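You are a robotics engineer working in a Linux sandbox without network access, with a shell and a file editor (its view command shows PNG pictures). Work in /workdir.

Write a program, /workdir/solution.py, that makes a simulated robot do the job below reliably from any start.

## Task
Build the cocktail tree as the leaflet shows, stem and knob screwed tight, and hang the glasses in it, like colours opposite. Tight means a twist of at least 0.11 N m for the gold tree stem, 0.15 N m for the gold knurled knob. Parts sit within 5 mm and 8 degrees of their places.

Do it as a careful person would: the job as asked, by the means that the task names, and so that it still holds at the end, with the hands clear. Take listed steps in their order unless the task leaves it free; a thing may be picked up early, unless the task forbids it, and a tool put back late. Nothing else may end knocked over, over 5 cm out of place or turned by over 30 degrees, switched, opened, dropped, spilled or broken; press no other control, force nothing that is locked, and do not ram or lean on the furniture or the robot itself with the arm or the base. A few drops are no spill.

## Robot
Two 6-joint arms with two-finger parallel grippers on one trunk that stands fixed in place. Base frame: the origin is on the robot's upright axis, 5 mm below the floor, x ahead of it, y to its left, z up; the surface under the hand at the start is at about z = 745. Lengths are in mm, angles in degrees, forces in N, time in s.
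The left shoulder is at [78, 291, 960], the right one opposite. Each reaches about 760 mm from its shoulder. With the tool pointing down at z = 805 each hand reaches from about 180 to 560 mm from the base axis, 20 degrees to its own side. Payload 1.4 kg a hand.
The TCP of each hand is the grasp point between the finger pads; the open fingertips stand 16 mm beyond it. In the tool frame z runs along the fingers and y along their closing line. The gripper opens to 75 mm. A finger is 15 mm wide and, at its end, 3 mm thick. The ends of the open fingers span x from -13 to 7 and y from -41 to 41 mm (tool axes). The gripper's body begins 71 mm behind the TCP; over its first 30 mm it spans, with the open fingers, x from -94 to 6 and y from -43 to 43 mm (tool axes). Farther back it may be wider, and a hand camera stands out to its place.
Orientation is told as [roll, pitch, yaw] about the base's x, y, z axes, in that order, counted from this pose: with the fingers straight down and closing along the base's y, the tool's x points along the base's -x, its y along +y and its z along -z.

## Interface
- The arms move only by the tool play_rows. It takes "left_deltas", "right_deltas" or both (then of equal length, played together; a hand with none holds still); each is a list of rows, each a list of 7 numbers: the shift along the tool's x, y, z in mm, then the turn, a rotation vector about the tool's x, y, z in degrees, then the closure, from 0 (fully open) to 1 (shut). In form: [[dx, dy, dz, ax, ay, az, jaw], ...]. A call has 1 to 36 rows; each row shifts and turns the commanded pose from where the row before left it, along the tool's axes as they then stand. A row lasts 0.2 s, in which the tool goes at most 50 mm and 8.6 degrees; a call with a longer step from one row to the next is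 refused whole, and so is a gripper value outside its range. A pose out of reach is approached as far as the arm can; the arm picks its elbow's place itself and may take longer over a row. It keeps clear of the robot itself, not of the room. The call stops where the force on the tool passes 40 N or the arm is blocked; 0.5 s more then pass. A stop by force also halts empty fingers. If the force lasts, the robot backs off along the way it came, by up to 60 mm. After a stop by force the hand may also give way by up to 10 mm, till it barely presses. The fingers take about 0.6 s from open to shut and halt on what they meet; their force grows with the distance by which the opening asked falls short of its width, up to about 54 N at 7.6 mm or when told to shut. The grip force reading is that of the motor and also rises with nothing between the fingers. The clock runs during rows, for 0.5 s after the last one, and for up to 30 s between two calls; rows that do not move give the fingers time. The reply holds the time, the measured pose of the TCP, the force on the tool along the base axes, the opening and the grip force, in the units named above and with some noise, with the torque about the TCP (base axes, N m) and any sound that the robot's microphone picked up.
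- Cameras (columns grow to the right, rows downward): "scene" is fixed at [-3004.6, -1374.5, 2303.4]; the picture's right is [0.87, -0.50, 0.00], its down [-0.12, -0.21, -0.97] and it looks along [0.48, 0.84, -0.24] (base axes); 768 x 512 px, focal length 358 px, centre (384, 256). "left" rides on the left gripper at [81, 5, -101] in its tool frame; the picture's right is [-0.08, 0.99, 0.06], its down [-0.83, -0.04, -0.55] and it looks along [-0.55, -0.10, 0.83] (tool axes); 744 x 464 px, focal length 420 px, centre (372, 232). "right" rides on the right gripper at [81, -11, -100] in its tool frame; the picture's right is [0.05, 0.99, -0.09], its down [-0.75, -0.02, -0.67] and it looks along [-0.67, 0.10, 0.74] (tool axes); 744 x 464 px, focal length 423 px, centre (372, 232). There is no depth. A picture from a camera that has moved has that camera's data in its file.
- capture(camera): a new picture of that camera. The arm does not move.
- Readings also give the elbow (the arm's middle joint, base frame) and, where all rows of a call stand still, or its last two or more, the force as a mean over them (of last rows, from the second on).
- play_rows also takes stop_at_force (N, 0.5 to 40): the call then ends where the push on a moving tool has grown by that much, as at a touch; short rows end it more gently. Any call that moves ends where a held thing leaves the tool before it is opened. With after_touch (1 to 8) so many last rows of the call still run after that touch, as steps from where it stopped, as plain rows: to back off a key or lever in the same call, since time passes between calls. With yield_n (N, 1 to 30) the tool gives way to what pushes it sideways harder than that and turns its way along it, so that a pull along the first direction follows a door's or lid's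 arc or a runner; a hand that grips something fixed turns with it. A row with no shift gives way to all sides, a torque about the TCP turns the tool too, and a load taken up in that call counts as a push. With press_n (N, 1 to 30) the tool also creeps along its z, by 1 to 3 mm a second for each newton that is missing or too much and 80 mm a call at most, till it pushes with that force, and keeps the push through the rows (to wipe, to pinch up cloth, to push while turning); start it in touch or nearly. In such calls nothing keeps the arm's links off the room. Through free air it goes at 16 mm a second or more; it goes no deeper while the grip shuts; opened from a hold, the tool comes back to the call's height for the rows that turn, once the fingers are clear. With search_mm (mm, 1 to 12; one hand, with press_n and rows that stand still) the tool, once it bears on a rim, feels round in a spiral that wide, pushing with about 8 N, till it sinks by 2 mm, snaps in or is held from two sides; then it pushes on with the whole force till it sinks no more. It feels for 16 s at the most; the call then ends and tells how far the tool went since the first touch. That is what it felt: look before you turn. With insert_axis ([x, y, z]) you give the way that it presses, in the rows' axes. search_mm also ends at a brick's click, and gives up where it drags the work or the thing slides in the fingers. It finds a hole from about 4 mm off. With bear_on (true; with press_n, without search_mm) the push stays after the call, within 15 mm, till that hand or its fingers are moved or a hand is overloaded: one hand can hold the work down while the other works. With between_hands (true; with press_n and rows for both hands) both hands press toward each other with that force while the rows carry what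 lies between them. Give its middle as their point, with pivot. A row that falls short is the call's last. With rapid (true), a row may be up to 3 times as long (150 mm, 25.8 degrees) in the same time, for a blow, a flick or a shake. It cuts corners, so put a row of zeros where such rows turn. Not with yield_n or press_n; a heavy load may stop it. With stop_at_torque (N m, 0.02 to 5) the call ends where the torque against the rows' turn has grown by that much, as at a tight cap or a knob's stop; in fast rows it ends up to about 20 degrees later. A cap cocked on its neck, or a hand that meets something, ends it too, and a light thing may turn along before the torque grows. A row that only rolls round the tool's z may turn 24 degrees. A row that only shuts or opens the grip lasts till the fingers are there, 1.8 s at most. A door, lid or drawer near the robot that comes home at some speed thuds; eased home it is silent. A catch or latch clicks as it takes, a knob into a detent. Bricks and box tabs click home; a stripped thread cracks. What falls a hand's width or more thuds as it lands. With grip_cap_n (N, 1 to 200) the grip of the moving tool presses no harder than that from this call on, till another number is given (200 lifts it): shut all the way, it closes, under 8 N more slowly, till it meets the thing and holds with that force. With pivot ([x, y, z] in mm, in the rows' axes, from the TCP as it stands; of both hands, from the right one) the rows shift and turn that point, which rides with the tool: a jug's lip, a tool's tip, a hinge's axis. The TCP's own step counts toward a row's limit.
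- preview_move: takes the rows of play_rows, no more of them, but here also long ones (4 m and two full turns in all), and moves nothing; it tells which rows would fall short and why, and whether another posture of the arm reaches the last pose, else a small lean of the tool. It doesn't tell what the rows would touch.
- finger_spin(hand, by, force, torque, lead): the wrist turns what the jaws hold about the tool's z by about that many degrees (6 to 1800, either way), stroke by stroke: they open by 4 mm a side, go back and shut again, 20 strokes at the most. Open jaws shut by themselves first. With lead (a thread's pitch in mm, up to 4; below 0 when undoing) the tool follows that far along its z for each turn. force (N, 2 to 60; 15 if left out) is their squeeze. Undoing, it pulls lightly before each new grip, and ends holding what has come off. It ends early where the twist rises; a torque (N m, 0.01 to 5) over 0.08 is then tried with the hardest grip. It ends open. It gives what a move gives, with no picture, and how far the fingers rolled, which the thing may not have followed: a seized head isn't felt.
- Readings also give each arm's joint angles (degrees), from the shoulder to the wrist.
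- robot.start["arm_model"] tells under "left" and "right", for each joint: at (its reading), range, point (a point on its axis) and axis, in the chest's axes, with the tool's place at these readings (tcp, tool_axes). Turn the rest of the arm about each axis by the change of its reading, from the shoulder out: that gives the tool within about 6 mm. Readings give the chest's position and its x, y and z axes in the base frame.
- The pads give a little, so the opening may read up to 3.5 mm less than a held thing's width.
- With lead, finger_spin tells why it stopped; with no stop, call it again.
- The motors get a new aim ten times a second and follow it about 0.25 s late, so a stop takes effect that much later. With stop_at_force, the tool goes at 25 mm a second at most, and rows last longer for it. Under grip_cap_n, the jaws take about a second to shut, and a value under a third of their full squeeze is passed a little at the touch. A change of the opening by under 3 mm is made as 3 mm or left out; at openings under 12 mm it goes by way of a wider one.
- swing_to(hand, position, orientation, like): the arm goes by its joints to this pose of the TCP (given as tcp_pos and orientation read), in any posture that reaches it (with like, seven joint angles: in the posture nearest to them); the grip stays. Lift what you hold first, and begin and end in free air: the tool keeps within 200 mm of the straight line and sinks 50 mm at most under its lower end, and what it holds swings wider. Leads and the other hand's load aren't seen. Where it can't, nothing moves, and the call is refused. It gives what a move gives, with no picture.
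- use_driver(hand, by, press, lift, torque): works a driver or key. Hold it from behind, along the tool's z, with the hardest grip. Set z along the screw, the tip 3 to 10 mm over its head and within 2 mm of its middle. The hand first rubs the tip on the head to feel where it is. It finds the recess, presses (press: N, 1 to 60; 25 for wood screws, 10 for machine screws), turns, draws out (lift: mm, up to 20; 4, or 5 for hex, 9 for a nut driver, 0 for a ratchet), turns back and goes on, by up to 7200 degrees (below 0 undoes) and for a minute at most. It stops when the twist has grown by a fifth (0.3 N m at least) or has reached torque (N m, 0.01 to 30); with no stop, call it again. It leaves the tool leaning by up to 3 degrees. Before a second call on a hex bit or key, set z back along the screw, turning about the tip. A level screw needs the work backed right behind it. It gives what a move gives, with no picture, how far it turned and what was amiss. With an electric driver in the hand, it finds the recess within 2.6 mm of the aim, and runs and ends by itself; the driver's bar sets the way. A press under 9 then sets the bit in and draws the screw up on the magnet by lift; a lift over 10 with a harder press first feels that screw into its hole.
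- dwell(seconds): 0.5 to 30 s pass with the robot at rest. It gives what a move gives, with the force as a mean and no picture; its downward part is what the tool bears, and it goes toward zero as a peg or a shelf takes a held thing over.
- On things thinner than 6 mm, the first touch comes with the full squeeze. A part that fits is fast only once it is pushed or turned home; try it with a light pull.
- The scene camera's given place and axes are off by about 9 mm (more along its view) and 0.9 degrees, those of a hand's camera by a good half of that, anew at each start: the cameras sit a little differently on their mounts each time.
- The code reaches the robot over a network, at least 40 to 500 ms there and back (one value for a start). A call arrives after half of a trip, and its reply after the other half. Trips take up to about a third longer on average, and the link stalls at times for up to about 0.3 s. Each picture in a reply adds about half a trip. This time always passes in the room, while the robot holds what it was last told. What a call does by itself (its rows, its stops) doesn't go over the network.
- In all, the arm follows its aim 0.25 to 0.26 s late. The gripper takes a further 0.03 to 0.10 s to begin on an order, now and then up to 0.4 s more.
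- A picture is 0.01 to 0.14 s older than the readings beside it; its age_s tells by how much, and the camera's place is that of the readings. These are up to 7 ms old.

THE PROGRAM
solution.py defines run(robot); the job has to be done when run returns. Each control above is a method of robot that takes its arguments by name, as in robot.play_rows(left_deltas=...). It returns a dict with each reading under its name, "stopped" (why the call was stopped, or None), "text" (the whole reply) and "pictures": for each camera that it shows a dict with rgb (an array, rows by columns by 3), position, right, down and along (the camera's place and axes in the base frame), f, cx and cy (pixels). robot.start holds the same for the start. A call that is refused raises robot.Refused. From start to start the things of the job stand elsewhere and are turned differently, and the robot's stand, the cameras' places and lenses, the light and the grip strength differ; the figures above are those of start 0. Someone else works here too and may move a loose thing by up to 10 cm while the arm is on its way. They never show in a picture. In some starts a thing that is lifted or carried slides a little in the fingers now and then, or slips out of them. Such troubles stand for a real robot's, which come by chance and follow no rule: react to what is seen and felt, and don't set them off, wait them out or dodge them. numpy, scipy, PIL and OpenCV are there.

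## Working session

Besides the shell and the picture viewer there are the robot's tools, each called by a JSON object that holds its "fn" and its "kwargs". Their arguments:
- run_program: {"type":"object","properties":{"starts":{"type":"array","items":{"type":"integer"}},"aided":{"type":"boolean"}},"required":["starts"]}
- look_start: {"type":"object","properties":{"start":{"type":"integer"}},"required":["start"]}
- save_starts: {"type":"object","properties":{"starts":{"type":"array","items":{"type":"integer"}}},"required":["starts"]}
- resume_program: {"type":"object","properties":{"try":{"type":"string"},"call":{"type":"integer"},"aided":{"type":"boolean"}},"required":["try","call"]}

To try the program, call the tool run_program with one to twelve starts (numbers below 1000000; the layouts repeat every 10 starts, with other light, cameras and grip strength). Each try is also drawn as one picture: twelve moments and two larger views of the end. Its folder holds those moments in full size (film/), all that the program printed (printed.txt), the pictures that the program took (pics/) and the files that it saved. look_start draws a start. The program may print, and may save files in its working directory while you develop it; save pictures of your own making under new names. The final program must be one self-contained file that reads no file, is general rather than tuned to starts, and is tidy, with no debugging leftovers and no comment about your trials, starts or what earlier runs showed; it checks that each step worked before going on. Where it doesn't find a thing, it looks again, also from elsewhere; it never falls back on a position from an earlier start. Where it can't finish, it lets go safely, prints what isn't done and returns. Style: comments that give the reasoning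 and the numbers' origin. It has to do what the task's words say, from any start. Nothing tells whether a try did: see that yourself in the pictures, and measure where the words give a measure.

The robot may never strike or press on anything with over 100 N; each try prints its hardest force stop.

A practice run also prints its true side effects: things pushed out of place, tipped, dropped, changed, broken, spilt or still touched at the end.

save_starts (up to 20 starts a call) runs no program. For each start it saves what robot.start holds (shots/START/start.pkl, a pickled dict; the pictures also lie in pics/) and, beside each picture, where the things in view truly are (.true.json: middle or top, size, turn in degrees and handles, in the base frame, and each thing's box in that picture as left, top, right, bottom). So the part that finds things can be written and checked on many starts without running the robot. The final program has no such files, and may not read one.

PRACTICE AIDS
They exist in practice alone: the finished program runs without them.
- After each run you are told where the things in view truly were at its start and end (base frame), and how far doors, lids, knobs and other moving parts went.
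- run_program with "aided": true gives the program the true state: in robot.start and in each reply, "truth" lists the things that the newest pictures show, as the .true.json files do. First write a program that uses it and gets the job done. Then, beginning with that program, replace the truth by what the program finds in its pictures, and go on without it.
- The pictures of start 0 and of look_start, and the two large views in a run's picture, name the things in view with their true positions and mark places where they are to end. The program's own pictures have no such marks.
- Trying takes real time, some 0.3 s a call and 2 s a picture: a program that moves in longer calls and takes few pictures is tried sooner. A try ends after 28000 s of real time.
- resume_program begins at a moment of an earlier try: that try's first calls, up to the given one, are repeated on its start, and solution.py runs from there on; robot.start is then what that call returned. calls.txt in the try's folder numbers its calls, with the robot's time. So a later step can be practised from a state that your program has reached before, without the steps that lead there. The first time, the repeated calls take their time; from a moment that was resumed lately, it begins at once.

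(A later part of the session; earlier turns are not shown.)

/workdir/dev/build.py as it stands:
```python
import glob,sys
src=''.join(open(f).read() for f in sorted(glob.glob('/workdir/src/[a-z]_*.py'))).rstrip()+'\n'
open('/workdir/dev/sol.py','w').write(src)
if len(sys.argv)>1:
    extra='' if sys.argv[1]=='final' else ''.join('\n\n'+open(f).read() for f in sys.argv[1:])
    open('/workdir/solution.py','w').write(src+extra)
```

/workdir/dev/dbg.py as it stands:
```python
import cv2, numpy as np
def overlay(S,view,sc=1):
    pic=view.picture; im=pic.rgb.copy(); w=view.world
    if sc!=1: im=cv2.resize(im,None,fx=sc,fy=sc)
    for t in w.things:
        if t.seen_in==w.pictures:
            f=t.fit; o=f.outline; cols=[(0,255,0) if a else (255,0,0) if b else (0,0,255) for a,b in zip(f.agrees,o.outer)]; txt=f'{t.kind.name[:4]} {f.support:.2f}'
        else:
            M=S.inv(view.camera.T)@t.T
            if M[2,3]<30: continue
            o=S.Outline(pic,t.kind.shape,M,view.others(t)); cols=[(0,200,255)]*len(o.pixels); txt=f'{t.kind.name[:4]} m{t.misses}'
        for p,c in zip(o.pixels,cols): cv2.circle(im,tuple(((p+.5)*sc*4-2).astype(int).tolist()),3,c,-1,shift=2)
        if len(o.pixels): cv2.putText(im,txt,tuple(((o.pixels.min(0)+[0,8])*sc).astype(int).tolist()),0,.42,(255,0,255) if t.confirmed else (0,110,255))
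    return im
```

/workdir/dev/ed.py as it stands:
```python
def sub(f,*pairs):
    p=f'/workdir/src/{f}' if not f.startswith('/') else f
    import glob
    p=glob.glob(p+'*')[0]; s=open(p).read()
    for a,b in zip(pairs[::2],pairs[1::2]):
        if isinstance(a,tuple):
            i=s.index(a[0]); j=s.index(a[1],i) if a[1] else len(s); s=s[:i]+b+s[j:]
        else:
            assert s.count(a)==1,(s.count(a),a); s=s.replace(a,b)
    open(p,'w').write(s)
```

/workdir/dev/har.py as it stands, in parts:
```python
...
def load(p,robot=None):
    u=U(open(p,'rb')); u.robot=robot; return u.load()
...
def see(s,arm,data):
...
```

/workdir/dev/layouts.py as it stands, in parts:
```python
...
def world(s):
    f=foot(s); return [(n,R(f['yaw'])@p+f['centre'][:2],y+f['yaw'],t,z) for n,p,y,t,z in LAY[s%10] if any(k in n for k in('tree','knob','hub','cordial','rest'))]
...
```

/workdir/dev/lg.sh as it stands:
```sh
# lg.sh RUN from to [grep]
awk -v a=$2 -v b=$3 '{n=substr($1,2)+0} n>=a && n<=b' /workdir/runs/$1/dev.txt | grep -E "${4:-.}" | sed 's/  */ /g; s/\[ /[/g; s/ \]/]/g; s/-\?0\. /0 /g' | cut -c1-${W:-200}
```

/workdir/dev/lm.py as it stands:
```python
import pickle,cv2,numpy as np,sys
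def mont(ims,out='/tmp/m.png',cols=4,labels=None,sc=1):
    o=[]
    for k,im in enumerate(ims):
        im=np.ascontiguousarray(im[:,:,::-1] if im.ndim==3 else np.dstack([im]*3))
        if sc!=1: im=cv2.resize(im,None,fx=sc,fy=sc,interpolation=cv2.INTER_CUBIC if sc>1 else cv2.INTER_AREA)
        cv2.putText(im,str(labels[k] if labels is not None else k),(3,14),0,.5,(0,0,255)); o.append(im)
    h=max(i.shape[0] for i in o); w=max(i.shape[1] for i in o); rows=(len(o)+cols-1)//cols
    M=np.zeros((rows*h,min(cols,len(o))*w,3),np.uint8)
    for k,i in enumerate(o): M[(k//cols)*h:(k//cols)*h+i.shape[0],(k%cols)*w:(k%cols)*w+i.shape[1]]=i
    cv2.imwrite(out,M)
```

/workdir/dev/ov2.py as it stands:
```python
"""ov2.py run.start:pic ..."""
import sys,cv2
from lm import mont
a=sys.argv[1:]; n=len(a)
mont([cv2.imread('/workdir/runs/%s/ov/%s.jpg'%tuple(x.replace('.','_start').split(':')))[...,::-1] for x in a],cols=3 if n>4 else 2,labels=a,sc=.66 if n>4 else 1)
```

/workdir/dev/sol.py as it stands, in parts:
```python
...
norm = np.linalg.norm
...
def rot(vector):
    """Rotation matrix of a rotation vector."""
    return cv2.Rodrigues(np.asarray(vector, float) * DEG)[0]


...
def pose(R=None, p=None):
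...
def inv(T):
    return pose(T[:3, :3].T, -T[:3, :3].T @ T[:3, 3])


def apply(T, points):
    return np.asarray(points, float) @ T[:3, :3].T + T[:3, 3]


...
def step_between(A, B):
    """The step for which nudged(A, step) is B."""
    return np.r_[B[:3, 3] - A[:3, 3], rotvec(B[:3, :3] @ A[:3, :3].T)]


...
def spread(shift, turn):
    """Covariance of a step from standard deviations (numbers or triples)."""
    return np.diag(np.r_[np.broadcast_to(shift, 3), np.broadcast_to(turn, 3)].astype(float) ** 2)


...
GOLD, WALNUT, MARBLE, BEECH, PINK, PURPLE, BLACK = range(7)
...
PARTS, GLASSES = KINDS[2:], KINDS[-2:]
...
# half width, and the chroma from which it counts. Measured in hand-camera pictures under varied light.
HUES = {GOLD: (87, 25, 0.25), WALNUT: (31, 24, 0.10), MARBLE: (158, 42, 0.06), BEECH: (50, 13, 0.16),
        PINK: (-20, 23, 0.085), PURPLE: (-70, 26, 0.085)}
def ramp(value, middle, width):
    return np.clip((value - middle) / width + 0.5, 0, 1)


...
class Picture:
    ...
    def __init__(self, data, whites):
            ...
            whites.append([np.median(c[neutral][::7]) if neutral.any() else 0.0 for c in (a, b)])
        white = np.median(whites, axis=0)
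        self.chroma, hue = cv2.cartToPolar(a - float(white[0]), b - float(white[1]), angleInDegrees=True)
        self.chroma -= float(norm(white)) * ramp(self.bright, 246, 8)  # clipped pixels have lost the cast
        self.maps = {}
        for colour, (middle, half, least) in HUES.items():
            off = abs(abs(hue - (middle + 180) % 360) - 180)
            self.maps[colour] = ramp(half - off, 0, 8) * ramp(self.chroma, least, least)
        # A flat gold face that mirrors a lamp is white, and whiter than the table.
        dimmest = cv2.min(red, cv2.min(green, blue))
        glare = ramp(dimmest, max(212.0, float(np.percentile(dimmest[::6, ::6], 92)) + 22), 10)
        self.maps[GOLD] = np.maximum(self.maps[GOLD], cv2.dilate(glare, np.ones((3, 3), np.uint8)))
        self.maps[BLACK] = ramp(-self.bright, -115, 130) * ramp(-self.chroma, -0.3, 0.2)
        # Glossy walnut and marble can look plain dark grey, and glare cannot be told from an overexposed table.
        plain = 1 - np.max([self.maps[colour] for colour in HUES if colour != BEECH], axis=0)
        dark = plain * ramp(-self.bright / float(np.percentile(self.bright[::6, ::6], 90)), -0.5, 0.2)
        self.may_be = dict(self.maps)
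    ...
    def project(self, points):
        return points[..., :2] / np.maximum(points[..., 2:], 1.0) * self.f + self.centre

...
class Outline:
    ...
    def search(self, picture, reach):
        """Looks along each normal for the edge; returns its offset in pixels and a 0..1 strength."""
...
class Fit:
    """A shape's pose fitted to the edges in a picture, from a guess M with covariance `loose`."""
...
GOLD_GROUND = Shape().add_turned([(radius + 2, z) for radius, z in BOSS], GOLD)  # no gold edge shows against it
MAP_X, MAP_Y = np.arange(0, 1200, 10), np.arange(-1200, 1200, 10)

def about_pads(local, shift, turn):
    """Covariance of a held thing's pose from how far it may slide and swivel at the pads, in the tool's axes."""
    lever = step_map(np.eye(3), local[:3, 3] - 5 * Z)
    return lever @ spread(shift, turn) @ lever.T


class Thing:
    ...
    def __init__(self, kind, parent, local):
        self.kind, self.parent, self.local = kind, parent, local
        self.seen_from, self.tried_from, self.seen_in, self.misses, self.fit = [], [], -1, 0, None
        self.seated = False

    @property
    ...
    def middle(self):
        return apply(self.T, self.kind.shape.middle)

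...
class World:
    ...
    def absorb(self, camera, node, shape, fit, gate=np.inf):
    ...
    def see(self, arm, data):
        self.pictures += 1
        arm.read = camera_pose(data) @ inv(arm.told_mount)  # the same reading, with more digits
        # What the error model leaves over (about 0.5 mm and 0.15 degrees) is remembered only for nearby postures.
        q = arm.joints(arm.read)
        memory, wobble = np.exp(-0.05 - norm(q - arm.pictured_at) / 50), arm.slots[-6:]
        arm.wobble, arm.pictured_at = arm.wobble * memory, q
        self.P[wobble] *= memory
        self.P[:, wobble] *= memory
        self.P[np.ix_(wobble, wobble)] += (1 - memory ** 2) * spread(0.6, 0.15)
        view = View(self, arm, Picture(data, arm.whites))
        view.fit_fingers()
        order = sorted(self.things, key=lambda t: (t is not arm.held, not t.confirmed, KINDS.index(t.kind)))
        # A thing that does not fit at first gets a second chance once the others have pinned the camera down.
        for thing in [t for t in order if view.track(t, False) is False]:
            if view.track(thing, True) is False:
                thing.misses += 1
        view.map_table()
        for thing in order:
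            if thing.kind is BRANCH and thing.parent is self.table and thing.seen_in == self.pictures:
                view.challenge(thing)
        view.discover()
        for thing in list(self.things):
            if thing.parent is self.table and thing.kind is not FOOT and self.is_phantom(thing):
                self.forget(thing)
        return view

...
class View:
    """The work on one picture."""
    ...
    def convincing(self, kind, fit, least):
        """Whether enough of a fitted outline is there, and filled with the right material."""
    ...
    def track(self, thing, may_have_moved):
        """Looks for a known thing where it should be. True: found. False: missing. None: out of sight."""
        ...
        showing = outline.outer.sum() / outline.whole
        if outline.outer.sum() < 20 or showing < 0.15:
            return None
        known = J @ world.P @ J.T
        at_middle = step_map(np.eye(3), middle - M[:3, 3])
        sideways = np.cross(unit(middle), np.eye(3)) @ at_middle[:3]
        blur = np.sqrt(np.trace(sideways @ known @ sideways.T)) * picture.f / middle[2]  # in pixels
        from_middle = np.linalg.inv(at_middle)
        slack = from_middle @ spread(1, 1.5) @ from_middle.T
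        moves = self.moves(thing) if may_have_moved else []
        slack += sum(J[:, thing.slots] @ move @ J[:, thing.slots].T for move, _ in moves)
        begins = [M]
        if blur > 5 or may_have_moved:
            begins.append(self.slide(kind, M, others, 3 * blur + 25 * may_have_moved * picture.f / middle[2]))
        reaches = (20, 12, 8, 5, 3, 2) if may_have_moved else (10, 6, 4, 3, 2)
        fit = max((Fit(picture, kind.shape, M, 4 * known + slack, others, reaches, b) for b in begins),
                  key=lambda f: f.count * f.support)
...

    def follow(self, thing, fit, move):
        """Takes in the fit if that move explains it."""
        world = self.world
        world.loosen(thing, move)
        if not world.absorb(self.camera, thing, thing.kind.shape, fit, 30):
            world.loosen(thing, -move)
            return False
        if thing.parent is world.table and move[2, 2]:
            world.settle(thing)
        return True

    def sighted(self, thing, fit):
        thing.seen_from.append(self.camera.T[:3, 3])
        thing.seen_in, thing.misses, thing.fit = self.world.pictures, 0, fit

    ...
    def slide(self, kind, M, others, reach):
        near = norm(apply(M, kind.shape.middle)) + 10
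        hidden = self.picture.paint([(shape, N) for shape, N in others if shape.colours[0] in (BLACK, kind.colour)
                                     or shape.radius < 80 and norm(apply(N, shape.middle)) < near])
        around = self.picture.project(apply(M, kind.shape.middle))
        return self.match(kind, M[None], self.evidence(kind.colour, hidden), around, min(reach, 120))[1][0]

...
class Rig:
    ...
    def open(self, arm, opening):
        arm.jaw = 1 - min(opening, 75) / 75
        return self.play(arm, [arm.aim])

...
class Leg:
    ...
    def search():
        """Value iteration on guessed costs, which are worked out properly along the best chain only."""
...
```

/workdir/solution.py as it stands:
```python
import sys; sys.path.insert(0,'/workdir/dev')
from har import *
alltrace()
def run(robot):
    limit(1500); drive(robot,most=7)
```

```bash
cd /workdir/dev; W=190 bash lg.sh 038_start116 488 562 | sed 's/ t [-0-9.]* w/ w/' | cut -c1-175
```

```text
[488 922] l 4 [-1.4 -1. -37.9 0 0 0.] 0.67 -> [274.6 46.1 791.2] [-2.4 13.7 -89.3] F [-0.5 1.5 -2.6] w 25.1 0.1 
[489 922] PIC 69 l 0.5s 2 
[489 922] >> pick right branch[278.8 81.5 746.9] 
[490 929] l 25 [45.2 531.4 -394.2 -67.5 -32.8 -88.3] 0.67 -> [303. 365.1 1108.7] [0.4 -40.4 14.7] F [-1.9 -1.5 -3.2] w 25.1 0.1 
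[491 930] l {'position': [303.0, 365.1, 1108.7], 'orientation': [0.39999999999999974, -40.39999999999999, 14.7], 'like': [-14.723154764565553, -25.11160608574481, 0.0, 100.078
[492 936] r 24 [82.6 486.1 386.6 -42.4 46.8 -87.6] 0.4 -> [278.5 75.6 815.8] [0.7 -3.2 88.2] F [-0.9 -0.8 0.5] w 45.0 0.1 
[493 936] PIC 70 r 0.6s 2 
[494 938] r 3 [1.8 2.2 31.8 -0.1 0.8 -0.4] 0.67 -> [275.3 74.7 784.1] [0.9 -2.3 88.6] F [1.8 2. 0.7] w 25.1 0.0 
[495 940] r 3 [-0.4 -1.1 22.1 0.3 -0.1 0.] 0.67 -> [275.4 75.3 760.1] [0.5 -2.1 88.8] F [4.4 5.5 -1.2] w 25.1 0.0 
[496 941] r 1 [-0.6 -0.7 -1.9 -0.1 -0.3 0.2] 0.67 -> [275. 74.4 759.9] [0.7 -2. 88.7] F [-2.8 -6.1 0.6] w 25.1 0.0 
[497 942] r 1 [-1.5 -1.1 -2.1 0.1 -0.4 0.1] 0.67 -> [277.3 75. 761.] [0.7 -2.3 88.5] F [-1.8 -1.3 -0.5] w 25.1 0.1 
[498 943] r 1 [-0.8 1.2 -1. 0.1 -0.1 -0.1] 0.67 -> [275.6 76.4 761.5] [0.4 -2.5 88.7] F [0.7 0.2 -2.9] w 25.1 0.2 
[499 945] r 2 [0 0 0 0 0 0.] 1.0 {'grip_cap_n': 200} -> [276.2 75.9 761.3] [0.6 -2.5 88.6] F [0.3 2.4 -0.7] w 11.0 59.9 
[500 946] r 4 [-1.1 0.1 -29.9 0 0 0.] 1.0 -> [275.1 75. 787.3] [0.6 -2.3 88.6] F [0.7 1. -2.1] w 11.0 59.8 
[501 946] PIC 71 r 0.1s 2 HELD bran[-0.7 0 -2.7 -0.3 0.4 0.2] s0.75/0.35
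[502 954] r 27 [-87.4 -414.5 -147. 58.8 -17.7 94.8] 1.0 -> [472.5 -132.4 955.4] [1.3 -15.8 -19.2] F [1.6 0.8 0.5] w 11.0 59.8 
[503 958] l 16 [-195.6 -161.5 246.1 69.1 -7.5 79.5] 0.0 -> [446.8 49. 1053.3] [-0.7 -49.8 -89.3] F [-2.7 1.7 -2.6] w 75.0 0.0 
[504 958] PIC 72 l 0.4s 6 bran m1
[505 958] PIC 73 r 0.2s 6 HELD bran[0.3 0.1 -0.3 0 1.7 0.3] s0.61/0.22
[506 958] PIC 74 l 0.4s 5 bran m1
[507 962] r 2 [-0.3 -2.7 6.8 0.5 -1.7 0.1] 1.0 -> [472.9 -134.2 952.8] [1.3 -16.8 -19.3] F [2.3 0.9 4.5] w 11.0 59.7 
[508 963] r 1 [0.3 -1.6 5.4 0 0 -0.] 1.0 -> [472.6 -134.4 953.2] [1.8 -17.4 -19.5] F [5.7 3.2 7.] w 11.0 60.3 
[509 964] r 1 [0.1 -1.3 5.4 0 0 -0.] 1.0 -> [472.8 -135.3 952.8] [2.3 -17.4 -19.6] F [2.1 1.8 8.7] w 11.0 59.7 
[510 965] r 1 [0.5 -0.5 4.9 1.5 -0.1 -0.3] 1.0 -> [472.8 -135.2 952.3] [2.1 -17.3 -19.6] F [-1. 0.5 5.8] w 11.0 59.8 
[511 966] r 1 [0.4 -0.5 4.5 1.3 -0.2 -0.3] 1.0 -> [472.9 -134.6 951.7] [1.5 -17.3 -19.5] F [-5.3 -0.8 6.2] w 11.0 59.7 
[512 968] r 1 [0.1 -1.1 4. 0 0 -0.] 1.0 -> [473.6 -135. 950.8] [1.5 -17.4 -19.4] F [-0.7 1.3 9.4] w 11.0 59.8 
[513 969] r 1 [0.5 -0.9 2.9 0 0 -0.] 1.0 -> [474.9 -135.5 948.6] [1.6 -17.7 -19.5] F [1.1 1. 10.2] w 11.0 60.1 
[514 970] r 1 [0.9 -0.8 0.1 0 0 -0.] 1.0 -> [475. -135.7 948.6] [1.8 -17.9 -19.5] F [0.9 0.6 10.6] w 11.0 60.3 
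[515 971] r 1 [1. -0.6 -0.1 0 0 -0.] 1.0 -> [474.9 -135.8 948.8] [1.8 -18. -19.6] F [2.2 1.7 11.] w 11.0 60.0 
[516 971] PIC 75 r 0.2s 5 HELD bran[0.6 -0.1 0.5 0 -0.6 -0.1] s0.46/0.15
[517 971] PIC 76 l 0.4s 5 bran m1
[518 974] r 1 [1.3 -0.7 0.1 1.1 1.1 -0.2] 1.0 -> [474.7 -135. 948.3] [1.1 -17.8 -19.6] F [1.6 1.9 10.2] w 11.0 60.1 
[519 975] r 1 [0.4 -1.3 -0.4 0 0 -0.] 1.0 -> [475. -135.7 948.3] [1.1 -17.8 -19.7] F [-0.6 0.6 8.1] w 11.0 60.6 
[520 976] r 1 [0.8 -0.9 -0.5 0 0 -0.] 1.0 -> [475. -135.9 948.4] [1.2 -17.9 -19.7] F [0.6 1.8 9.4] w 11.0 59.9 
[521 977] r 1 [0.8 -0.8 -0.5 0 0 -0.] 1.0 -> [474.9 -135.9 948.5] [1.2 -18. -19.7] F [1.4 0.8 9.8] w 11.0 59.7 
[522 978] r 1 [1. -0.6 0.4 0.4 1.1 -0.4] 1.0 -> [475. -135.9 948.1] [0.9 -17.6 -19.4] F [-3.3 0.9 7.1] w 11.0 60.2 
[523 979] r 1 [0.8 -0.7 -0.5 0 0 -0.] 1.0 -> [475. -135.8 948.2] [0.9 -17.6 -19.4] F [-1.3 -0.9 7.9] w 11.0 60.3 
[524 980] r 1 [0.8 -0.7 -0.4 0 0 -0.] 1.0 -> [475. -135.9 948.3] [0.9 -17.7 -19.4] F [1.8 1.9 9.4] w 11.0 59.7 
[525 982] r 1 [0.9 -0.6 -0.4 0 0 -0.] 1.0 -> [474.8 -135.9 948.4] [1. -17.8 -19.4] F [1.7 1.4 9.9] w 11.0 59.6 
[526 983] r 1 [0.7 -0.6 -0.4 0 0 -0.] 1.0 -> [474.7 -136. 948.5] [1.1 -17.9 -19.5] F [1.8 1.4 10.4] w 11.0 60.4 
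[527 985] r 6 [4. 1. 14.7 0 0 0.] 1.0 -> [478.6 -137.3 940.9] [1.7 -19.1 -19.9] F [2. 0.2 11.1] w 11.0 60.1 
[528 987] r 7 [5.5 1.4 19.9 0 0 0.] 1.0 -> [482.5 -138.1 918.7] [1.6 -19.6 -20.2] F [0.6 0.8 7.1] w 11.0 59.6 
[528 987] ## press ('branch', 3) [1. 0.6 23.3 -1. -0.4] -> [9. 1.3 -8. -2.7 -0.8] True
[529 987] PIC 77 r 0.2s 4 HELD bran[0 0 0 0 0 -0.] unseen
[530 987] PIC 78 l 0.4s 5 bran m2
[531 991] r 5 [-9.5 -2.4 -34.6 0 0 0.] 1.0 -> [464.9 -149.5 927.5] [-3.3 -15.7 -18.7] F [-4.5 -2.1 -1.5] w 11.0 59.8 
[532 991] PIC 79 r 0.3s 5 HELD bran[0 0 0 0 0 0.] unseen
[533 991] PIC 80 l 0.4s 5 bran m4
[534 995] r 5 [-8.6 15.8 -18.9 -3.9 -1.2 0.5] 1.0 -> [474.4 -138. 940.1] [-0.9 -16.7 -18.9] F [5.8 2.1 1.2] w 11.0 59.8 
[535 996] r 2 [-0.6 2.7 -7.4 -1.5 -0.2 0.3] 1.0 -> [475.4 -135.8 943.3] [0.1 -16.9 -19.2] F [2. -0.4 -1.6] w 11.0 59.9 
[536 997] r 1 [0.6 0.3 -4.4 0 0 -0.] 1.0 -> [475.6 -134.7 948.8] [0.8 -17.2 -19.3] F [8.9 3.2 1.1] w 11.0 59.6 
[537 998] r 1 [1.5 -0.7 0.5 0 0 -0.] 1.0 -> [475.7 -135.1 948.9] [0.9 -17.4 -19.4] F [8.6 2.6 0.5] w 11.0 60.4 
[538 1000] r 1 [1.7 -0.5 0.5 0 0 -0.] 1.0 -> [475.7 -134.7 949.] [1.2 -17.6 -19.4] F [7.8 2.1 1.5] w 11.0 59.6 
[539 1001] r 1 [1.6 -0.7 0.4 0 0 -0.] 1.0 -> [475.6 -134.6 949.1] [1.5 -18. -19.6] F [4.3 1. -0.3] w 11.0 59.9 
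[540 1002] r 1 [1.6 -0.8 1.1 0.7 1.1 -0.3] 1.0 -> [475.2 -134.7 948.7] [1.3 -17.7 -19.5] F [-4.1 -2.4 -3.5] w 11.0 59.9 
[541 1003] r 1 [1.1 -0.6 0.3 0 0 -0.] 1.0 -> [475.4 -134.6 949.3] [1.4 -17.8 -19.5] F [4.1 0.2 1.6] w 11.0 60.3 
[542 1004] r 1 [1.4 -0.8 0.7 0 0 -0.] 1.0 -> [475. -134.6 948.2] [1.5 -17.8 -19.6] F [-5. -3.3 -2.8] w 11.0 59.7 
[543 1004] PIC 81 r 0.3s 5 HELD bran[0 0 0 0 0 0.] unseen
[544 1004] PIC 82 l 0.4s 6 bran m6
[545 1007] r 1 [1.9 -0.3 0.8 0.6 1.2 -0.3] 1.0 -> [474.7 -134.8 947.4] [1. -17.4 -19.4] F [-4.3 -3.8 -2.8] w 11.0 60.2 
[546 1008] r 1 [1.2 -0.1 -0.3 0 0 -0.] 1.0 -> [474.8 -134.6 947.8] [1.1 -17.4 -19.4] F [0.9 -1.2 -1.3] w 11.0 59.8 
[547 1009] r 1 [1.3 -0.3 0 0 0 -0.] 1.0 -> [474.9 -134.5 948.] [1.2 -17.5 -19.5] F [4.4 -0.1 0.] w 11.0 60.2 
[548 1010] r 1 [1.4 -0.4 0.1 0 0 -0.] 1.0 -> [474.7 -134.5 948.] [1.3 -17.7 -19.5] F [5. -0.5 0.6] w 11.0 59.9 
[549 1012] r 1 [1.3 -0.3 0 0 0 -0.] 1.0 -> [474.7 -134.4 947.9] [1.6 -18. -19.8] F [9.3 1.4 1.9] w 11.0 59.8 
[550 1013] r 1 [1.3 -0.3 0.7 0.7 1.2 -0.5] 1.0 -> [473.7 -134.9 946.6] [0.6 -17.1 -19.4] F [-4.3 -4.6 -3.2] w 11.0 59.7 
[551 1014] r 1 [0.4 0.2 -0.5 0 0 -0.] 1.0 -> [473.8 -134.6 946.8] [0.7 -17.1 -19.5] F [1.9 -3. -0.9] w 11.0 60.2 
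[552 1015] r 1 [0.5 -0.1 -0.4 0 0 -0.] 1.0 -> [473.9 -134.6 946.8] [0.7 -17.1 -19.5] F [1.9 -1.5 -0.7] w 11.0 60.2 
[553 1016] r 1 [0.5 -0.1 -0.4 0 0 -0.] 1.0 -> [474. -134.5 946.9] [0.8 -17.1 -19.5] F [4.2 -1.3 -0.6] w 11.0 59.8 
[554 1018] r 6 [3.5 0.2 14.9 0 0 0.] 1.0 -> [473.8 -134.4 933.2] [0.8 -17.2 -19.5] F [5.2 -0.7 0.2] w 11.0 60.2 
[555 1020] r 6 [3.5 0.2 15. 0 0 0.] 1.0 -> [472.8 -134.7 921.5] [0.9 -17.3 -19.5] F [4.6 -0.5 0.4] w 11.0 60.0 
[555 1020] ## press ('branch', 3) [0.8 0.3 23.3 -0.3 -0.] -> [-0.3 -0.5 -2.4 -0.5 -0.1] True
[556 1020] PIC 83 r 0.3s 2 HELD bran[0 0 0 0 0 -0.] unseen; hub m1; knob m1
[557 1020] PIC 84 l 0.3s 5 bran m7
[558 1024] r 2 [-20.6 2.6 -2.5 -1.2 -4.2 1.4] 1.0 -> [474.9 -137.4 921.4] [0.8 -17.7 -20.] F [4.4 0.3 -1.1] w 11.0 60.0 
[559 1025] r 1 [0 0 0 0 0 0.] 0.67 -> [474.2 -135.9 920.3] [0.8 -17.7 -19.9] F [1.5 -0.3 -0.2] w 25.1 0.0 heard: thud
[560 1026] r 4 [0.4 0.6 -37.8 0 0.1 -0.] 0.67 -> [461.1 -132.3 953.8] [0.6 -17.1 -19.7] F [1.3 0.2 0.2] w 25.1 0.2 
[561 1026] PIC 85 r 0.3s 5 bran m1
[562 1026] PIC 86 l 0.4s 5 bran m2
[562 1026] >> verify 
[562 1026] >> look_anew branch[483.2 -139.5 915.5]
```

```bash
cd /workdir/dev; python3 ov2.py 038.116:70 038.116:71 038.116:72 038.116:73 038.116:74 038.116:75
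```

```text
(no output)
```

View /tmp/m.png

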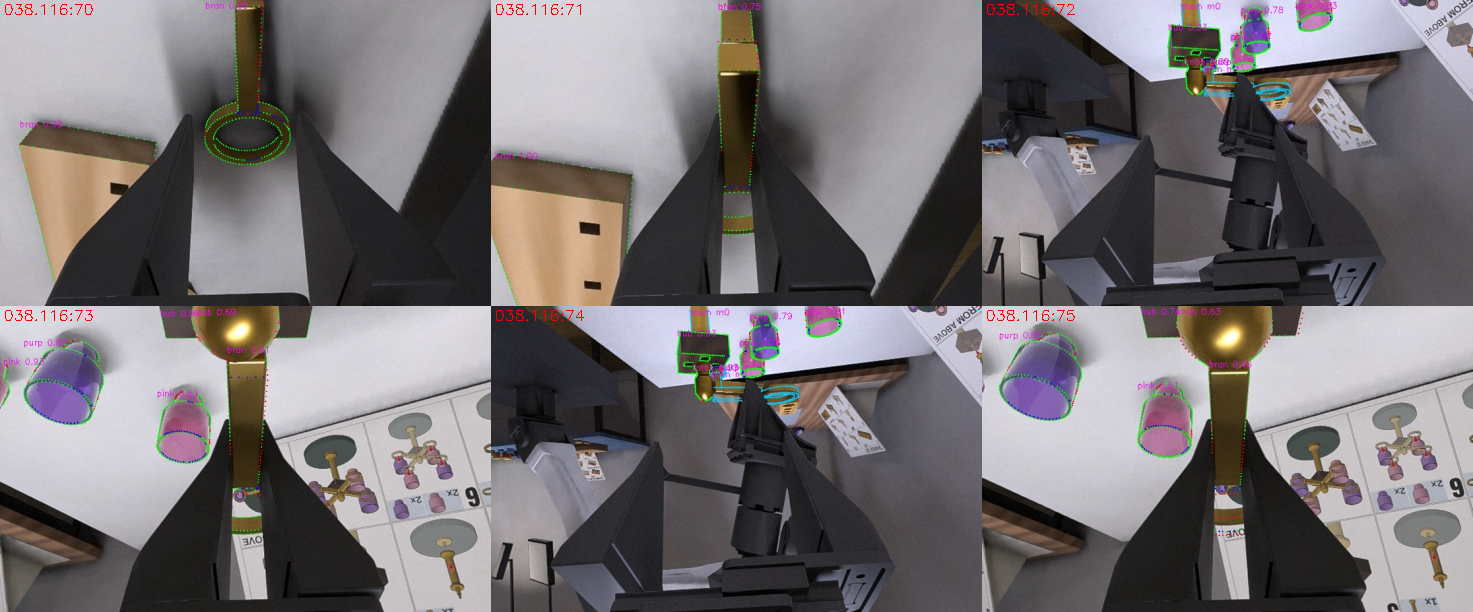

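```bash
cd /workdir/dev; cat > hf.py <<'E'
import sys
from har import *
from lm import mont
def view_of(run,n):
    w,arm,data=load(f'/workdir/runs/{run}/ov/{n}.pkl'); data['rgb']=cv2.imdecode(data['rgb'],1)
    return w,arm,data
if __name__=='__main__':
    S.View.moves0=S.View.moves
    def moves(s,t):
        if t.parent in s.world.arms: return [(about_pads(t.local,(8,0,8),(0,15,0)),0.2)]
        return s.moves0(t)
    S.View.moves=moves
    F=S.Fit.__init__
    def init(s,p,shape,M,*a,**k):
        F(s,p,shape,M,*a,**k)
        if shape is BRANCH.shape and norm(M[:3,3])<330: print('   fit',round(s.support,2),round(s.share,2),s.count,step_between(M,s.M))
    S.Fit.__init__=init
    ims=[]
    for n in sys.argv[2:]:
        w,arm,data=view_of(sys.argv[1],n); t=[a.held for a in w.arms if a.held][0]; b=t.local.copy()
        v=w.see(arm,data); print(n,t.misses,step_between(b,t.local))
        im=overlay(S,v); c=v.picture.project(apply(inv(v.camera.T),t.middle)).astype(int)
        x,y=np.clip(c[0]-150,0,444),np.clip(c[1]-100,0,264)
        ims.append(cv2.resize(im[y:y+200,x:x+300],None,fx=2.4,fy=2.4))
    mont(ims,cols=2,labels=sys.argv[2:],sc=1)
E
python3 hf.py 038_start116 72 74 76 82
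```

```text
72 0 [ 1.3 -0.   9.2  0.  -2.6 -0.1]
74 0 [ 0.1 -0.   9.   0.2 -4.3 -0.1]
76 0 [-0.2 -0.1  3.5  0.3  0.9 -0.2]
82 6 [-0. -0.  0. -0.  0. -0.]
```

View /tmp/m.png

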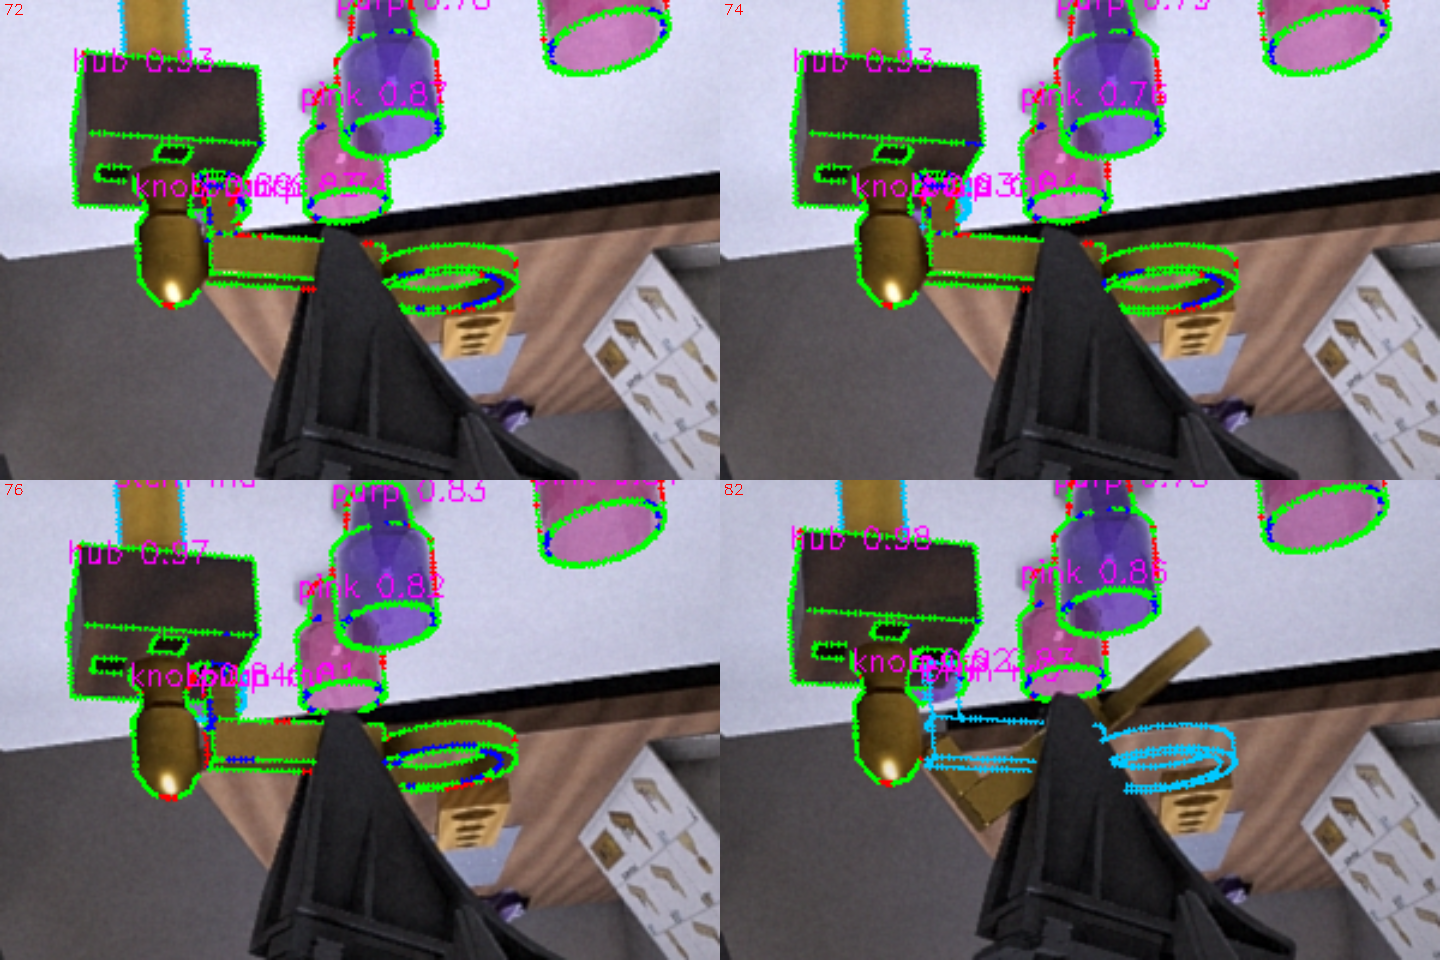

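```bash
cd /workdir/dev; python3 - <<'E'
import re,glob,collections,numpy as np
S=collections.defaultdict(list); U=collections.Counter()
for f in sorted(glob.glob('../runs/0[23]*/dev.txt')):
    if f<'../runs/025': continue
    un=[]
    for l in open(f):
        m=re.search(r'PIC (\d+).*HELD (\w+)\[([^\]]*)\] (unseen|s([\d.]+)/([\d.]+))',l)
        if m:
            if m.group(4)=='unseen': U[m.group(2)]+=1; un.append(m.group(2)+m.group(1))
            else: S[m.group(2)].append((float(m.group(5)),float(m.group(6))))
    if un: print(f[8:-8],*un)
for k,v in S.items(): print(k,len(v),U[k],np.percentile(v,[2,10,50,90],axis=0).T.round(2).tolist())
E
```

```text
025_start15 bran83
025_start21 bran43 bran86 bran136
025_start26 bran57
025_start3 bran71
025_start33 bran16 bran17 bran90 bran95 bran107 bran130
025_start37 bran68 bran79
025_start4 bran81
025_start9 bran9 bran10 bran73
027_start18 bran14 bran177 bran183 bran184 bran185 bran186 bran187 bran189 bran190 bran191 bran192 bran193 bran194 bran195 bran196 bran197
027_start5 bran42 bran43
028_start18 bran104 bran105
029_start0 bran20 bran80 pink140
029_start21 bran97 bran124
029_start24 bran59 bran70
029_start30 bran29 bran102
029_start40 bran77 bran92
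029_start49 bran9
029_start5 bran122
034_start17 bran114 pink174 pink176
034_start18 bran48 bran49 stem111 knob141 bran156 bran158 bran162 bran185 bran187 bran189 bran191 bran193 bran207 bran218
034_start58 bran30 bran31 bran50
036_start105 bran100 bran123
036_start108 bran40 bran65 bran66
036_start17 bran101
037_start103 bran83 bran94
037_start108 bran37 bran38 bran201
037_start28 bran226 pink316
037_start48 bran31
038_start110 bran30 bran31
038_start111 bran102 bran124 bran157 pink203
038_start114 bran63 bran72
038_start116 bran77 bran79 bran81 bran83 bran135 bran136 bran139 bran140 bran143 bran144
stem 295 1 [[0.67, 0.76, 0.85, 0.95], [0.34, 0.36, 0.63, 0.86]]
hub 135 0 [[0.73, 0.77, 0.93, 0.99], [0.59, 0.66, 0.75, 0.81]]
knob 231 1 [[0.6, 0.74, 0.88, 0.98], [0.32, 0.45, 0.61, 0.81]]
bran 1355 96 [[0.55, 0.67, 0.81, 0.94], [0.16, 0.27, 0.54, 0.69]]
purp 316 0 [[0.59, 0.65, 0.76, 0.85], [0.48, 0.55, 0.68, 0.79]]
pink 266 5 [[0.59, 0.66, 0.77, 0.86], [0.45, 0.54, 0.66, 0.79]]
```

```bash
cd /workdir/dev; cp -r ../src src_038; cat > e1.py <<'E'
from ed import sub
sub('d_vision','''WALNUT: (31, 24, 0.10), MARBLE: (158, 42, 0.06), BEECH: (50, 13, 0.16)''','''WALNUT: (32, 26, 0.10), MARBLE: (158, 42, 0.06), BEECH: (55, 20, 0.16)''',
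'''        # A flat gold face that''','''        self.maps[BEECH] *= ramp(-self.chroma, -0.58, 0.1)  # it can be as yellow as gold, but is paler
        # A flat gold face that''')
sub('f_world','''view.track(t, False) is False]:
            if view.track(thing, True) is False:''','''view.track(t, t is arm.held) is False]:
            if thing is arm.held or view.track(thing, True) is False:''',
('''        slack = from_middle @ spread(1, 1.5)''','''    def follow('''),
'''        loose = 4 * known + from_middle @ spread(1, 1.5) @ from_middle.T
        begins = [M, self.slide(kind, M, others, 3 * blur)] if blur > 5 else [M]
        fits = [Fit(picture, kind.shape, M, loose, others, (10, 6, 4, 3, 2), begin) for begin in begins]
        fit = unmoved = max(fits, key=lambda f: f.merit)
        moves = self.moves(thing) if may_have_moved else []
        if moves:  # a thing that has slid along itself still fits its old outline in part
            loose = loose + sum(J[:, thing.slots] @ move @ J[:, thing.slots].T for move, _ in moves)
            begins = [M, self.slide(kind, M, others, 3 * blur + 25 * picture.f / middle[2])]
            if thing.parent in world.arms and fit.support < 0.7:
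                begins += [M @ inv(thing.local) @ slip @ thing.local for slip in SLIPS]
            fits = [Fit(picture, kind.shape, M, loose, others, (20, 12, 8, 5, 3, 2), begin) for begin in begins]
            fit = max([unmoved, *fits], key=lambda f: f.merit * (1.4 if f is unmoved else 1))
        found = self.convincing(kind, fit, 0.42 if fit is unmoved and blur <= 5 else 0.55)
        found &= fit.share > (0.25 if blur > 5 else 0.08)
        if found and not world.absorb(self.camera, thing, kind.shape, fit, 30):
            if not may_have_moved:
                return False
            found = thing.confirmed and fit.support > 0.55 and any(
                fit.share > share and self.follow(thing, fit, move) for move, share in moves)
        if not found:
            return False if showing > 0.45 and norm(middle) < 650 or thing.parent is not world.table else None
        self.sighted(thing, fit)
        return True

    def moves(self, thing):
        """The ways in which a thing can have moved: (covariance, share of its outline that has to bear it out)."""
        if thing.parent in self.world.arms:  # to overrule the holder's much nearer camera takes a fuller view
            overrule = thing.parent is not self.arm and thing.seen_in == self.world.pictures - 1
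            return [(about_pads(thing.local, (8, 0, 8), (0, 15, 0)), max(0.35, thing.share) if overrule else 0.2)]
        if thing.parent is self.world.table:
            return [(spread((15, 15, 0), (0, 0, 15)), 0.25)] + [(spread(8, 10), 0.65)] * (thing.kind in PARTS)
        return [(spread(0, (0, 0, 15)) if thing.seated else spread(8, 10), 0.25)]

''',
'''thing.seen_in, thing.misses, thing.fit = self.world.pictures, 0, fit''','''thing.seen_in, thing.misses, thing.fit, thing.share = self.world.pictures, 0, fit, fit.share''',
'''        self.seated = False
''','''        self.seated, self.share = False, 0.0
''',
'''MAP_X, MAP_Y =''','''SLIPS = [pose(p=8 * Z) @ pose(rot(turn * Y), shift) @ pose(p=-8 * Z)  # first guesses at how a load moved in the pads
         for turn, shift in [(0, 8 * X), (0, -8 * X), (0, 8 * Z)] + [(turn, 0 * Z) for turn in (-40, -18, 18, 40)]]
MAP_X, MAP_Y =''')
E
python3 e1.py; cp sol.py sol_old.py; python3 build.py
cat > hf2.py <<'E'
"""replays pictures with a held thing; lists where the new code differs from the run"""
import sys,glob,re
from har import *
from hf import view_of
os.makedirs('/tmp/hf',exist_ok=True)
for run in sys.argv[1:]:
    d=f'/workdir/runs/{run}'; o=[]; t0=time.time(); cnt=0
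    L={int(m.group(1)):l for l in open(d+'/dev.txt') for m in [re.search(r'PIC (\d+)',l)] if m}
    for n in sorted(L):
        if not('HELD' in L[n] or 'HELD' in L.get(n-1,'') or 'HELD' in L.get(n+1,'')): continue
        try: w,arm,data=view_of(run,n); w2=load(f'{d}/ov/{n+1}.pkl')[0]
        except Exception: continue
        t=[a.held for a in w.arms if a.held]
        if not t: continue
        t=t[0]; m=re.search(r'HELD.*? s[\d.]+/([\d.]+)',L.get(n-1,'')); t.share=float(m.group(1)) if m else 0.3; b=t.local.copy()
        m=re.search(r'HELD \w+\[([^\]]*)\] (\S+)',L[n])
        if m: old=np.array(m.group(1).split(),float); was=m.group(2).strip(';')
        else:
            t2=[a.held for a in w2.arms if a.held]; old=step_between(b,t2[0].local) if t2 else np.zeros(6); was='W'+('' if not t2 else 'seen' if t2[0].seen_in==n else 'unseen')
        w.things=[x for x in w.things if x is t or x.parent is not w.table or x.kind is FOOT or norm(x.middle-t.middle)<150]
        S.View.discover=S.View.map_table=lambda s:None; S.View.challenge=lambda s,t:None
        v=w.see(arm,data); new=step_between(b,t.local); seen=t.seen_in==n; cnt+=1
        if norm(new-old)>2.5 or ('unseen' in was)==seen and was!='W':
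            print(run,n,t.kind.name,was,old,'->',new,f'{t.fit.support:.2f}/{t.fit.share:.2f}' if seen else 'unseen',flush=True)
            cv2.imwrite(f'/tmp/hf/{run}_{n}.jpg',overlay(S,v)[...,::-1])
        elif not seen and t is arm.held: cv2.imwrite(f'/tmp/hf/U{run}_{n}.jpg',overlay(S,v)[...,::-1])
    print(run,cnt,round(time.time()-t0))
E
(python3 hf2.py 038_start116 038_start111 038_start114 037_start108 029_start0 025_start33 > /tmp/a.txt & python3 hf2.py 038_start110 034_start18 034_start17 037_start103 029_start21 > /tmp/b.txt; wait); cat /tmp/a.txt /tmp/b.txt | sed 's/  */ /g'
```

```text
038_start116 72 branch Wunseen [ 0. -0. -0. 0. 0. -0.] -> [ 1.2 0. 9.4 -0.1 -2.6 -0.1] 0.85/0.66
038_start116 74 branch Wunseen [ 0. -0. -0. -0. 0. -0.] -> [ 0.1 -0. 9. 0.1 -4.3 -0.1] 0.84/0.65
038_start116 75 branch s0.46/0.15 [ 0.6 -0.1 0.5 0. -0.6 -0.1] -> [ 1.5 -0.1 -0.4 0. 1.9 -0.1] 0.73/0.23
038_start116 76 branch Wunseen [ 0. -0. -0. -0. 0. -0.] -> [-0.2 -0.1 3.5 0.3 0.9 -0.2] 0.81/0.64
038_start116 78 branch Wunseen [-0. -0. 0. -0. 0. -0.] -> [-13.7 0.1 -22.5 -0.1 38. 0.1] 0.56/0.45
038_start116 80 branch Wunseen [ 0. -0. -0. -0. 0. 0.] -> [-13.4 0.2 -21.3 -0. 37.9 0.3] 0.69/0.49
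038_start116 82 branch Wunseen [-0. -0. 0. -0. 0. -0.] -> [-14.3 0.2 -20.5 -0.3 37.8 0.3] 0.88/0.72
038_start116 84 branch W [0. 0. 0. 0. 0. 0.] -> [-14.7 0. -20.6 -0.1 38. 0.1] 0.85/0.67
038_start116 115 branch Wunseen [ 0. -0. -0. -0. 0. 0.] -> [ 2.2 -0. 6.3 -0. -1.1 -0.1] 0.82/0.68
038_start116 116 branch s0.51/0.18 [ 0.2 0. 0.2 0.1 -0.4 -0. ] -> [ 1.8 0.1 -0.6 0. 1.4 0.1] 0.73/0.27
038_start116 117 branch Wunseen [ 0. -0. -0. -0. -0. 0.] -> [ 1.5 0. 4.9 -0. -0.5 0. ] 0.81/0.65
038_start116 118 branch s0.51/0.14 [ 0. 0. 0.1 0. -0.1 0. ] -> [ 6. 0. -1.6 0. 0.8 0. ] 0.67/0.24
038_start116 119 branch Wunseen [ 0. -0. -0. -0. -0. 0.] -> [ 1.7 -0. 5. 0.1 -0.6 -0. ] 0.88/0.66
038_start116 152 branch Wunseen [ 0. 0. 0. 0. -0. -0.] -> [ 0.6 -0.1 -1. 0.2 -4.1 0. ] 0.95/0.79
038_start116 120 29
038_start111 95 branch Wunseen [ 0. -0. 0. -0. -0. 0.] -> [ 0.9 0. -1.1 -0. 3.7 0. ] 0.81/0.51
038_start111 96 branch s0.43/0.16 [ 0.5 0.4 0.2 -0. 0.4 0.4] -> [ 0.9 0.2 -0.8 0.1 3.1 0.2] 0.74/0.30
038_start111 97 branch Wunseen [ 0. -0. 0. -0. -0. -0.] -> [ 2.1 -0. -3.2 -0.1 3.8 0. ] 0.89/0.56
038_start111 98 branch s0.50/0.15 [-0.1 0.4 0.8 -0.3 -0.6 0.3] -> [ 0.3 -0.1 -1.5 -0.2 3.5 -0.1] 0.75/0.25
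038_start111 99 branch Wunseen [-0. -0. 0. -0. -0. -0.] -> [ 3.1 -0.1 -3.9 0.1 4.3 -0.2] 0.86/0.51
038_start111 100 branch s0.47/0.15 [ 0. 0.2 0.5 -0.2 -0.4 0.2] -> [ 0. -0.2 -2. -0.3 4.2 -0.2] 0.75/0.26
038_start111 101 branch Wunseen [-0. -0. 0. -0. 0. -0.] -> [ 2.9 -0. -4.8 -0. 5.4 -0.1] 0.88/0.53
038_start111 133 branch s0.70/0.55 [ 2.4 0. 3. 0.4 3. -0.2] -> [ 1.4 -0. 4.7 0.1 0.4 -0.2] 0.84/0.63
038_start111 137 branch Wunseen [-0. 0. 0. -0. 0. 0.] -> [ 1.6 -0. 2.8 0.1 -1.9 0.1] 0.81/0.61
038_start111 104 26
038_start114 93 branch Wunseen [ 0. -0. 0. -0. 0. 0.] -> [ 0. 0. -1.7 -0.1 -3.9 -0.1] 0.90/0.78
038_start114 81 19
037_start108 132 branch s0.64/0.47 [ 0.2 0.2 -1.3 -0. -2.2 -0.3] -> [-0.2 0.3 0.2 -0.6 0. 0.2] 0.61/0.51
037_start108 135 branch s0.57/0.43 [-0. -0.1 0.1 0. 0.1 0.1] -> [ 0.2 0. -1.4 -0.1 -13.1 0.1] 0.62/0.34
037_start108 148 33
029_start0 19 branch s0.57/0.43 [-1.1 0.4 -0.1 1. -0.6 -0.4] -> [-8. -0.3 7.3 -0.6 0.6 -0.3] 0.75/0.52
029_start0 94 branch s0.62/0.29 [-0. 0. -0.8 -0.1 0.6 -0.1] -> [ 0.4 0.3 -4.1 0.7 2.1 -0.2] 0.74/0.38
029_start0 98 23
025_start33 71 knob s0.57/0.48 [-0.1 -0. -1.8 -0.1 -0.6 -0.1] -> [ 1.7 0.3 -0.5 -0.2 3.3 -0.2] 0.68/0.55
025_start33 130 branch unseen [0. 0. 0. 0. 0. 0.] -> [-6. 0.5 -0.5 -0.5 2.4 -0.1] 0.70/0.56
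025_start33 114 27
038_start110 30 branch unseen [0. 0. 0. 0. 0. 0.] -> [-2.5 -0.1 1.1 -0.2 -0.3 0.2] 0.59/0.44
038_start110 54 hub Wunseen [-0. 0. 0. 0. 0. -0.] -> [-0.1 0. 0.2 -0. -0.4 -0.1] 0.96/0.75
038_start110 91 branch Wunseen [-0. -0. 0. -0. 0. -0.] -> [ 5.5 -0. 8.4 0. -2. -0.1] 0.90/0.55
038_start110 91 20
034_start18 48 branch unseen [0. 0. 0. 0. 0. 0.] -> [ 0.7 0.1 -1.2 0.8 -0.7 -0. ] 0.61/0.36
034_start18 83 branch s0.56/0.44 [-0.5 0. -1.6 -0.1 -0.4 -0.1] -> [ -1.8 0. -1.5 0. -15.5 -0. ] 0.71/0.39
034_start18 84 branch s0.56/0.44 [ 0.1 -0. -0.1 -0. 0. -0.1] -> [ 0.5 0.1 -2.5 0.1 -15.2 0. ] 0.73/0.40
034_start18 90 branch s0.52/0.41 [ 0. 0. 0. 0.1 -0. -0. ] -> [ 1.1 0.2 -3.2 0. -16.1 0.1] 0.65/0.34
034_start18 94 branch s0.57/0.49 [-0.7 -0. -1.2 0.7 0.3 0.5] -> [ -1.7 -0. -0.9 -0.1 -13.5 -0.6] 0.67/0.40
034_start18 127 hub Wunseen [-0. -0. 0. -0. -0. -0.] -> [-1.7 -0.2 -0.6 0.4 -2.8 0.1] 0.98/0.81
034_start18 151 branch Wunseen [-0. 0. -0. 0. 0. 0.] -> [-2.9 -0. 9.8 -0. -2.3 -0.5] 0.85/0.61
034_start18 153 branch Wunseen [-0. 0. 0. 0. 0. -0.] -> [-2.6 -0.1 9.7 0.2 -3.4 -0.3] 0.83/0.61
034_start18 155 branch Wunseen [ 0. 0. -0. 0. 0. 0.] -> [-1.9 -0.1 7.1 0.4 -2. -0.1] 0.85/0.61
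034_start18 157 branch Wunseen [0. 0. 0. 0. 0. 0.] -> [-12.3 -0.1 -18.6 -0.1 32.8 -0.2] 0.94/0.76
034_start18 180 branch Wunseen [ 0. 0. -0. -0. -0. 0.] -> [ 0.4 0. 8.1 -0.3 -3.4 0.1] 0.92/0.75
034_start18 182 branch Wunseen [ 0. 0. -0. -0. -0. 0.] -> [ 0.3 0. 7.3 -0.3 -3.3 0.1] 0.94/0.76
034_start18 184 branch Wunseen [ 0. 0. -0. -0. -0. 0.] -> [ 0.7 0. 6.1 -0.2 -3.1 0.1] 0.95/0.75
034_start18 186 branch Wunseen [ 0. 0. -0. 0. -0. 0.] -> [-13.1 0.1 -22.8 -0.2 36.8 0.3] 0.96/0.76
034_start18 188 branch Wunseen [ 0. 0. -0. -0. 0. 0.] -> [-13. 0.2 -22.3 -0.1 36.9 0.3] 0.79/0.64
034_start18 190 branch Wunseen [ 0. -0. -0. 0. 0. -0.] -> [-13.2 0.3 -22. -0.2 36.8 0.5] 0.95/0.75
034_start18 198 branch Wunseen [ 0. -0. -0. 0. -0. -0.] -> [ 0.5 -0. 7.9 -0.4 -3.6 -0.1] 0.88/0.57
034_start18 200 branch Wunseen [ 0. -0. 0. 0. 0. -0.] -> [ 0.4 0. 7.9 -0.2 -3.7 0. ] 0.85/0.58
034_start18 202 branch Wunseen [-0. 0. 0. 0. 0. 0.] -> [-0.2 0. 5.2 0.1 -1.9 0.3] 0.89/0.71
034_start18 204 branch Wunseen [-0. 0. 0. 0. 0. 0.] -> [ 0.3 0. 3.7 -0. -1.8 0.2] 0.86/0.63
034_start18 206 branch Wunseen [ 0. 0. -0. 0. -0. 0.] -> [ 0.2 0.1 3.9 -0.2 -1.9 0.2] 0.78/0.55
034_start18 195 54
034_start17 48 branch s0.49/0.43 [ 0.2 0.1 -0.4 -0.4 -0.1 -0. ] -> [ 1.1 0.2 -3.3 0. -14.1 -0. ] 0.62/0.38
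034_start17 78 hub Wseen [ 0.1 -0.1 -0.1 0.3 0. 0.2] -> [ 0. -0. 0. 0. 0. -0.] unseen
034_start17 101 29
037_start103 19 branch s0.58/0.20 [ 0.9 0.1 -0.8 -0.2 1. 0.3] -> [ 0.7 0.2 -1.8 -0.1 3.4 0.3] 0.77/0.28
037_start103 72 branch Wunseen [ 0. 0. -0. 0. -0. 0.] -> [-0.2 -0. 4.9 -0.4 -2.1 -0.3] 0.89/0.68
037_start103 73 branch s0.71/0.26 [ 0. 0.1 -0.3 -0.1 0.1 0.1] -> [ 1.2 -0. 1.5 -0.1 -1.3 0.1] 0.83/0.31
037_start103 74 branch Wunseen [ 0. 0. -0. 0. 0. 0.] -> [ 0.3 -0. 4.6 -0.4 -2.2 -0.3] 0.90/0.68
037_start103 76 branch Wunseen [ 0. 0. -0. 0. 0. -0.] -> [-0.1 -0. 4.4 -0.1 -2.2 -0.2] 0.89/0.63
037_start103 78 branch Wunseen [ 0. 0. -0. 0. 0. 0.] -> [-0.1 -0.1 3.8 0.1 -2. -0.3] 0.93/0.66
037_start103 80 branch Wunseen [ 0. 0. -0. 0. 0. 0.] -> [-0.1 -0.1 3.7 0.1 -1.8 -0.4] 0.90/0.64
037_start103 88 branch s0.68/0.30 [-1.1 -0.2 -1. -0.6 0.2 -0.1] -> [-0.1 0.3 -5.6 0.3 2.2 0.5] 0.81/0.36
037_start103 98 25
029_start21 47 branch s0.59/0.53 [-3.4 1. -5.9 -0.6 5.9 1. ] -> [ 1.5 0. -14.4 -0.7 4.1 0.6] 0.76/0.68
029_start21 48 branch s0.55/0.48 [ 0.4 -0.1 -0.6 0. 0.1 -0.1] -> [ 4.9 -0.7 -8.4 -0.3 -1.9 -0.3] 0.85/0.76
029_start21 110 28
```

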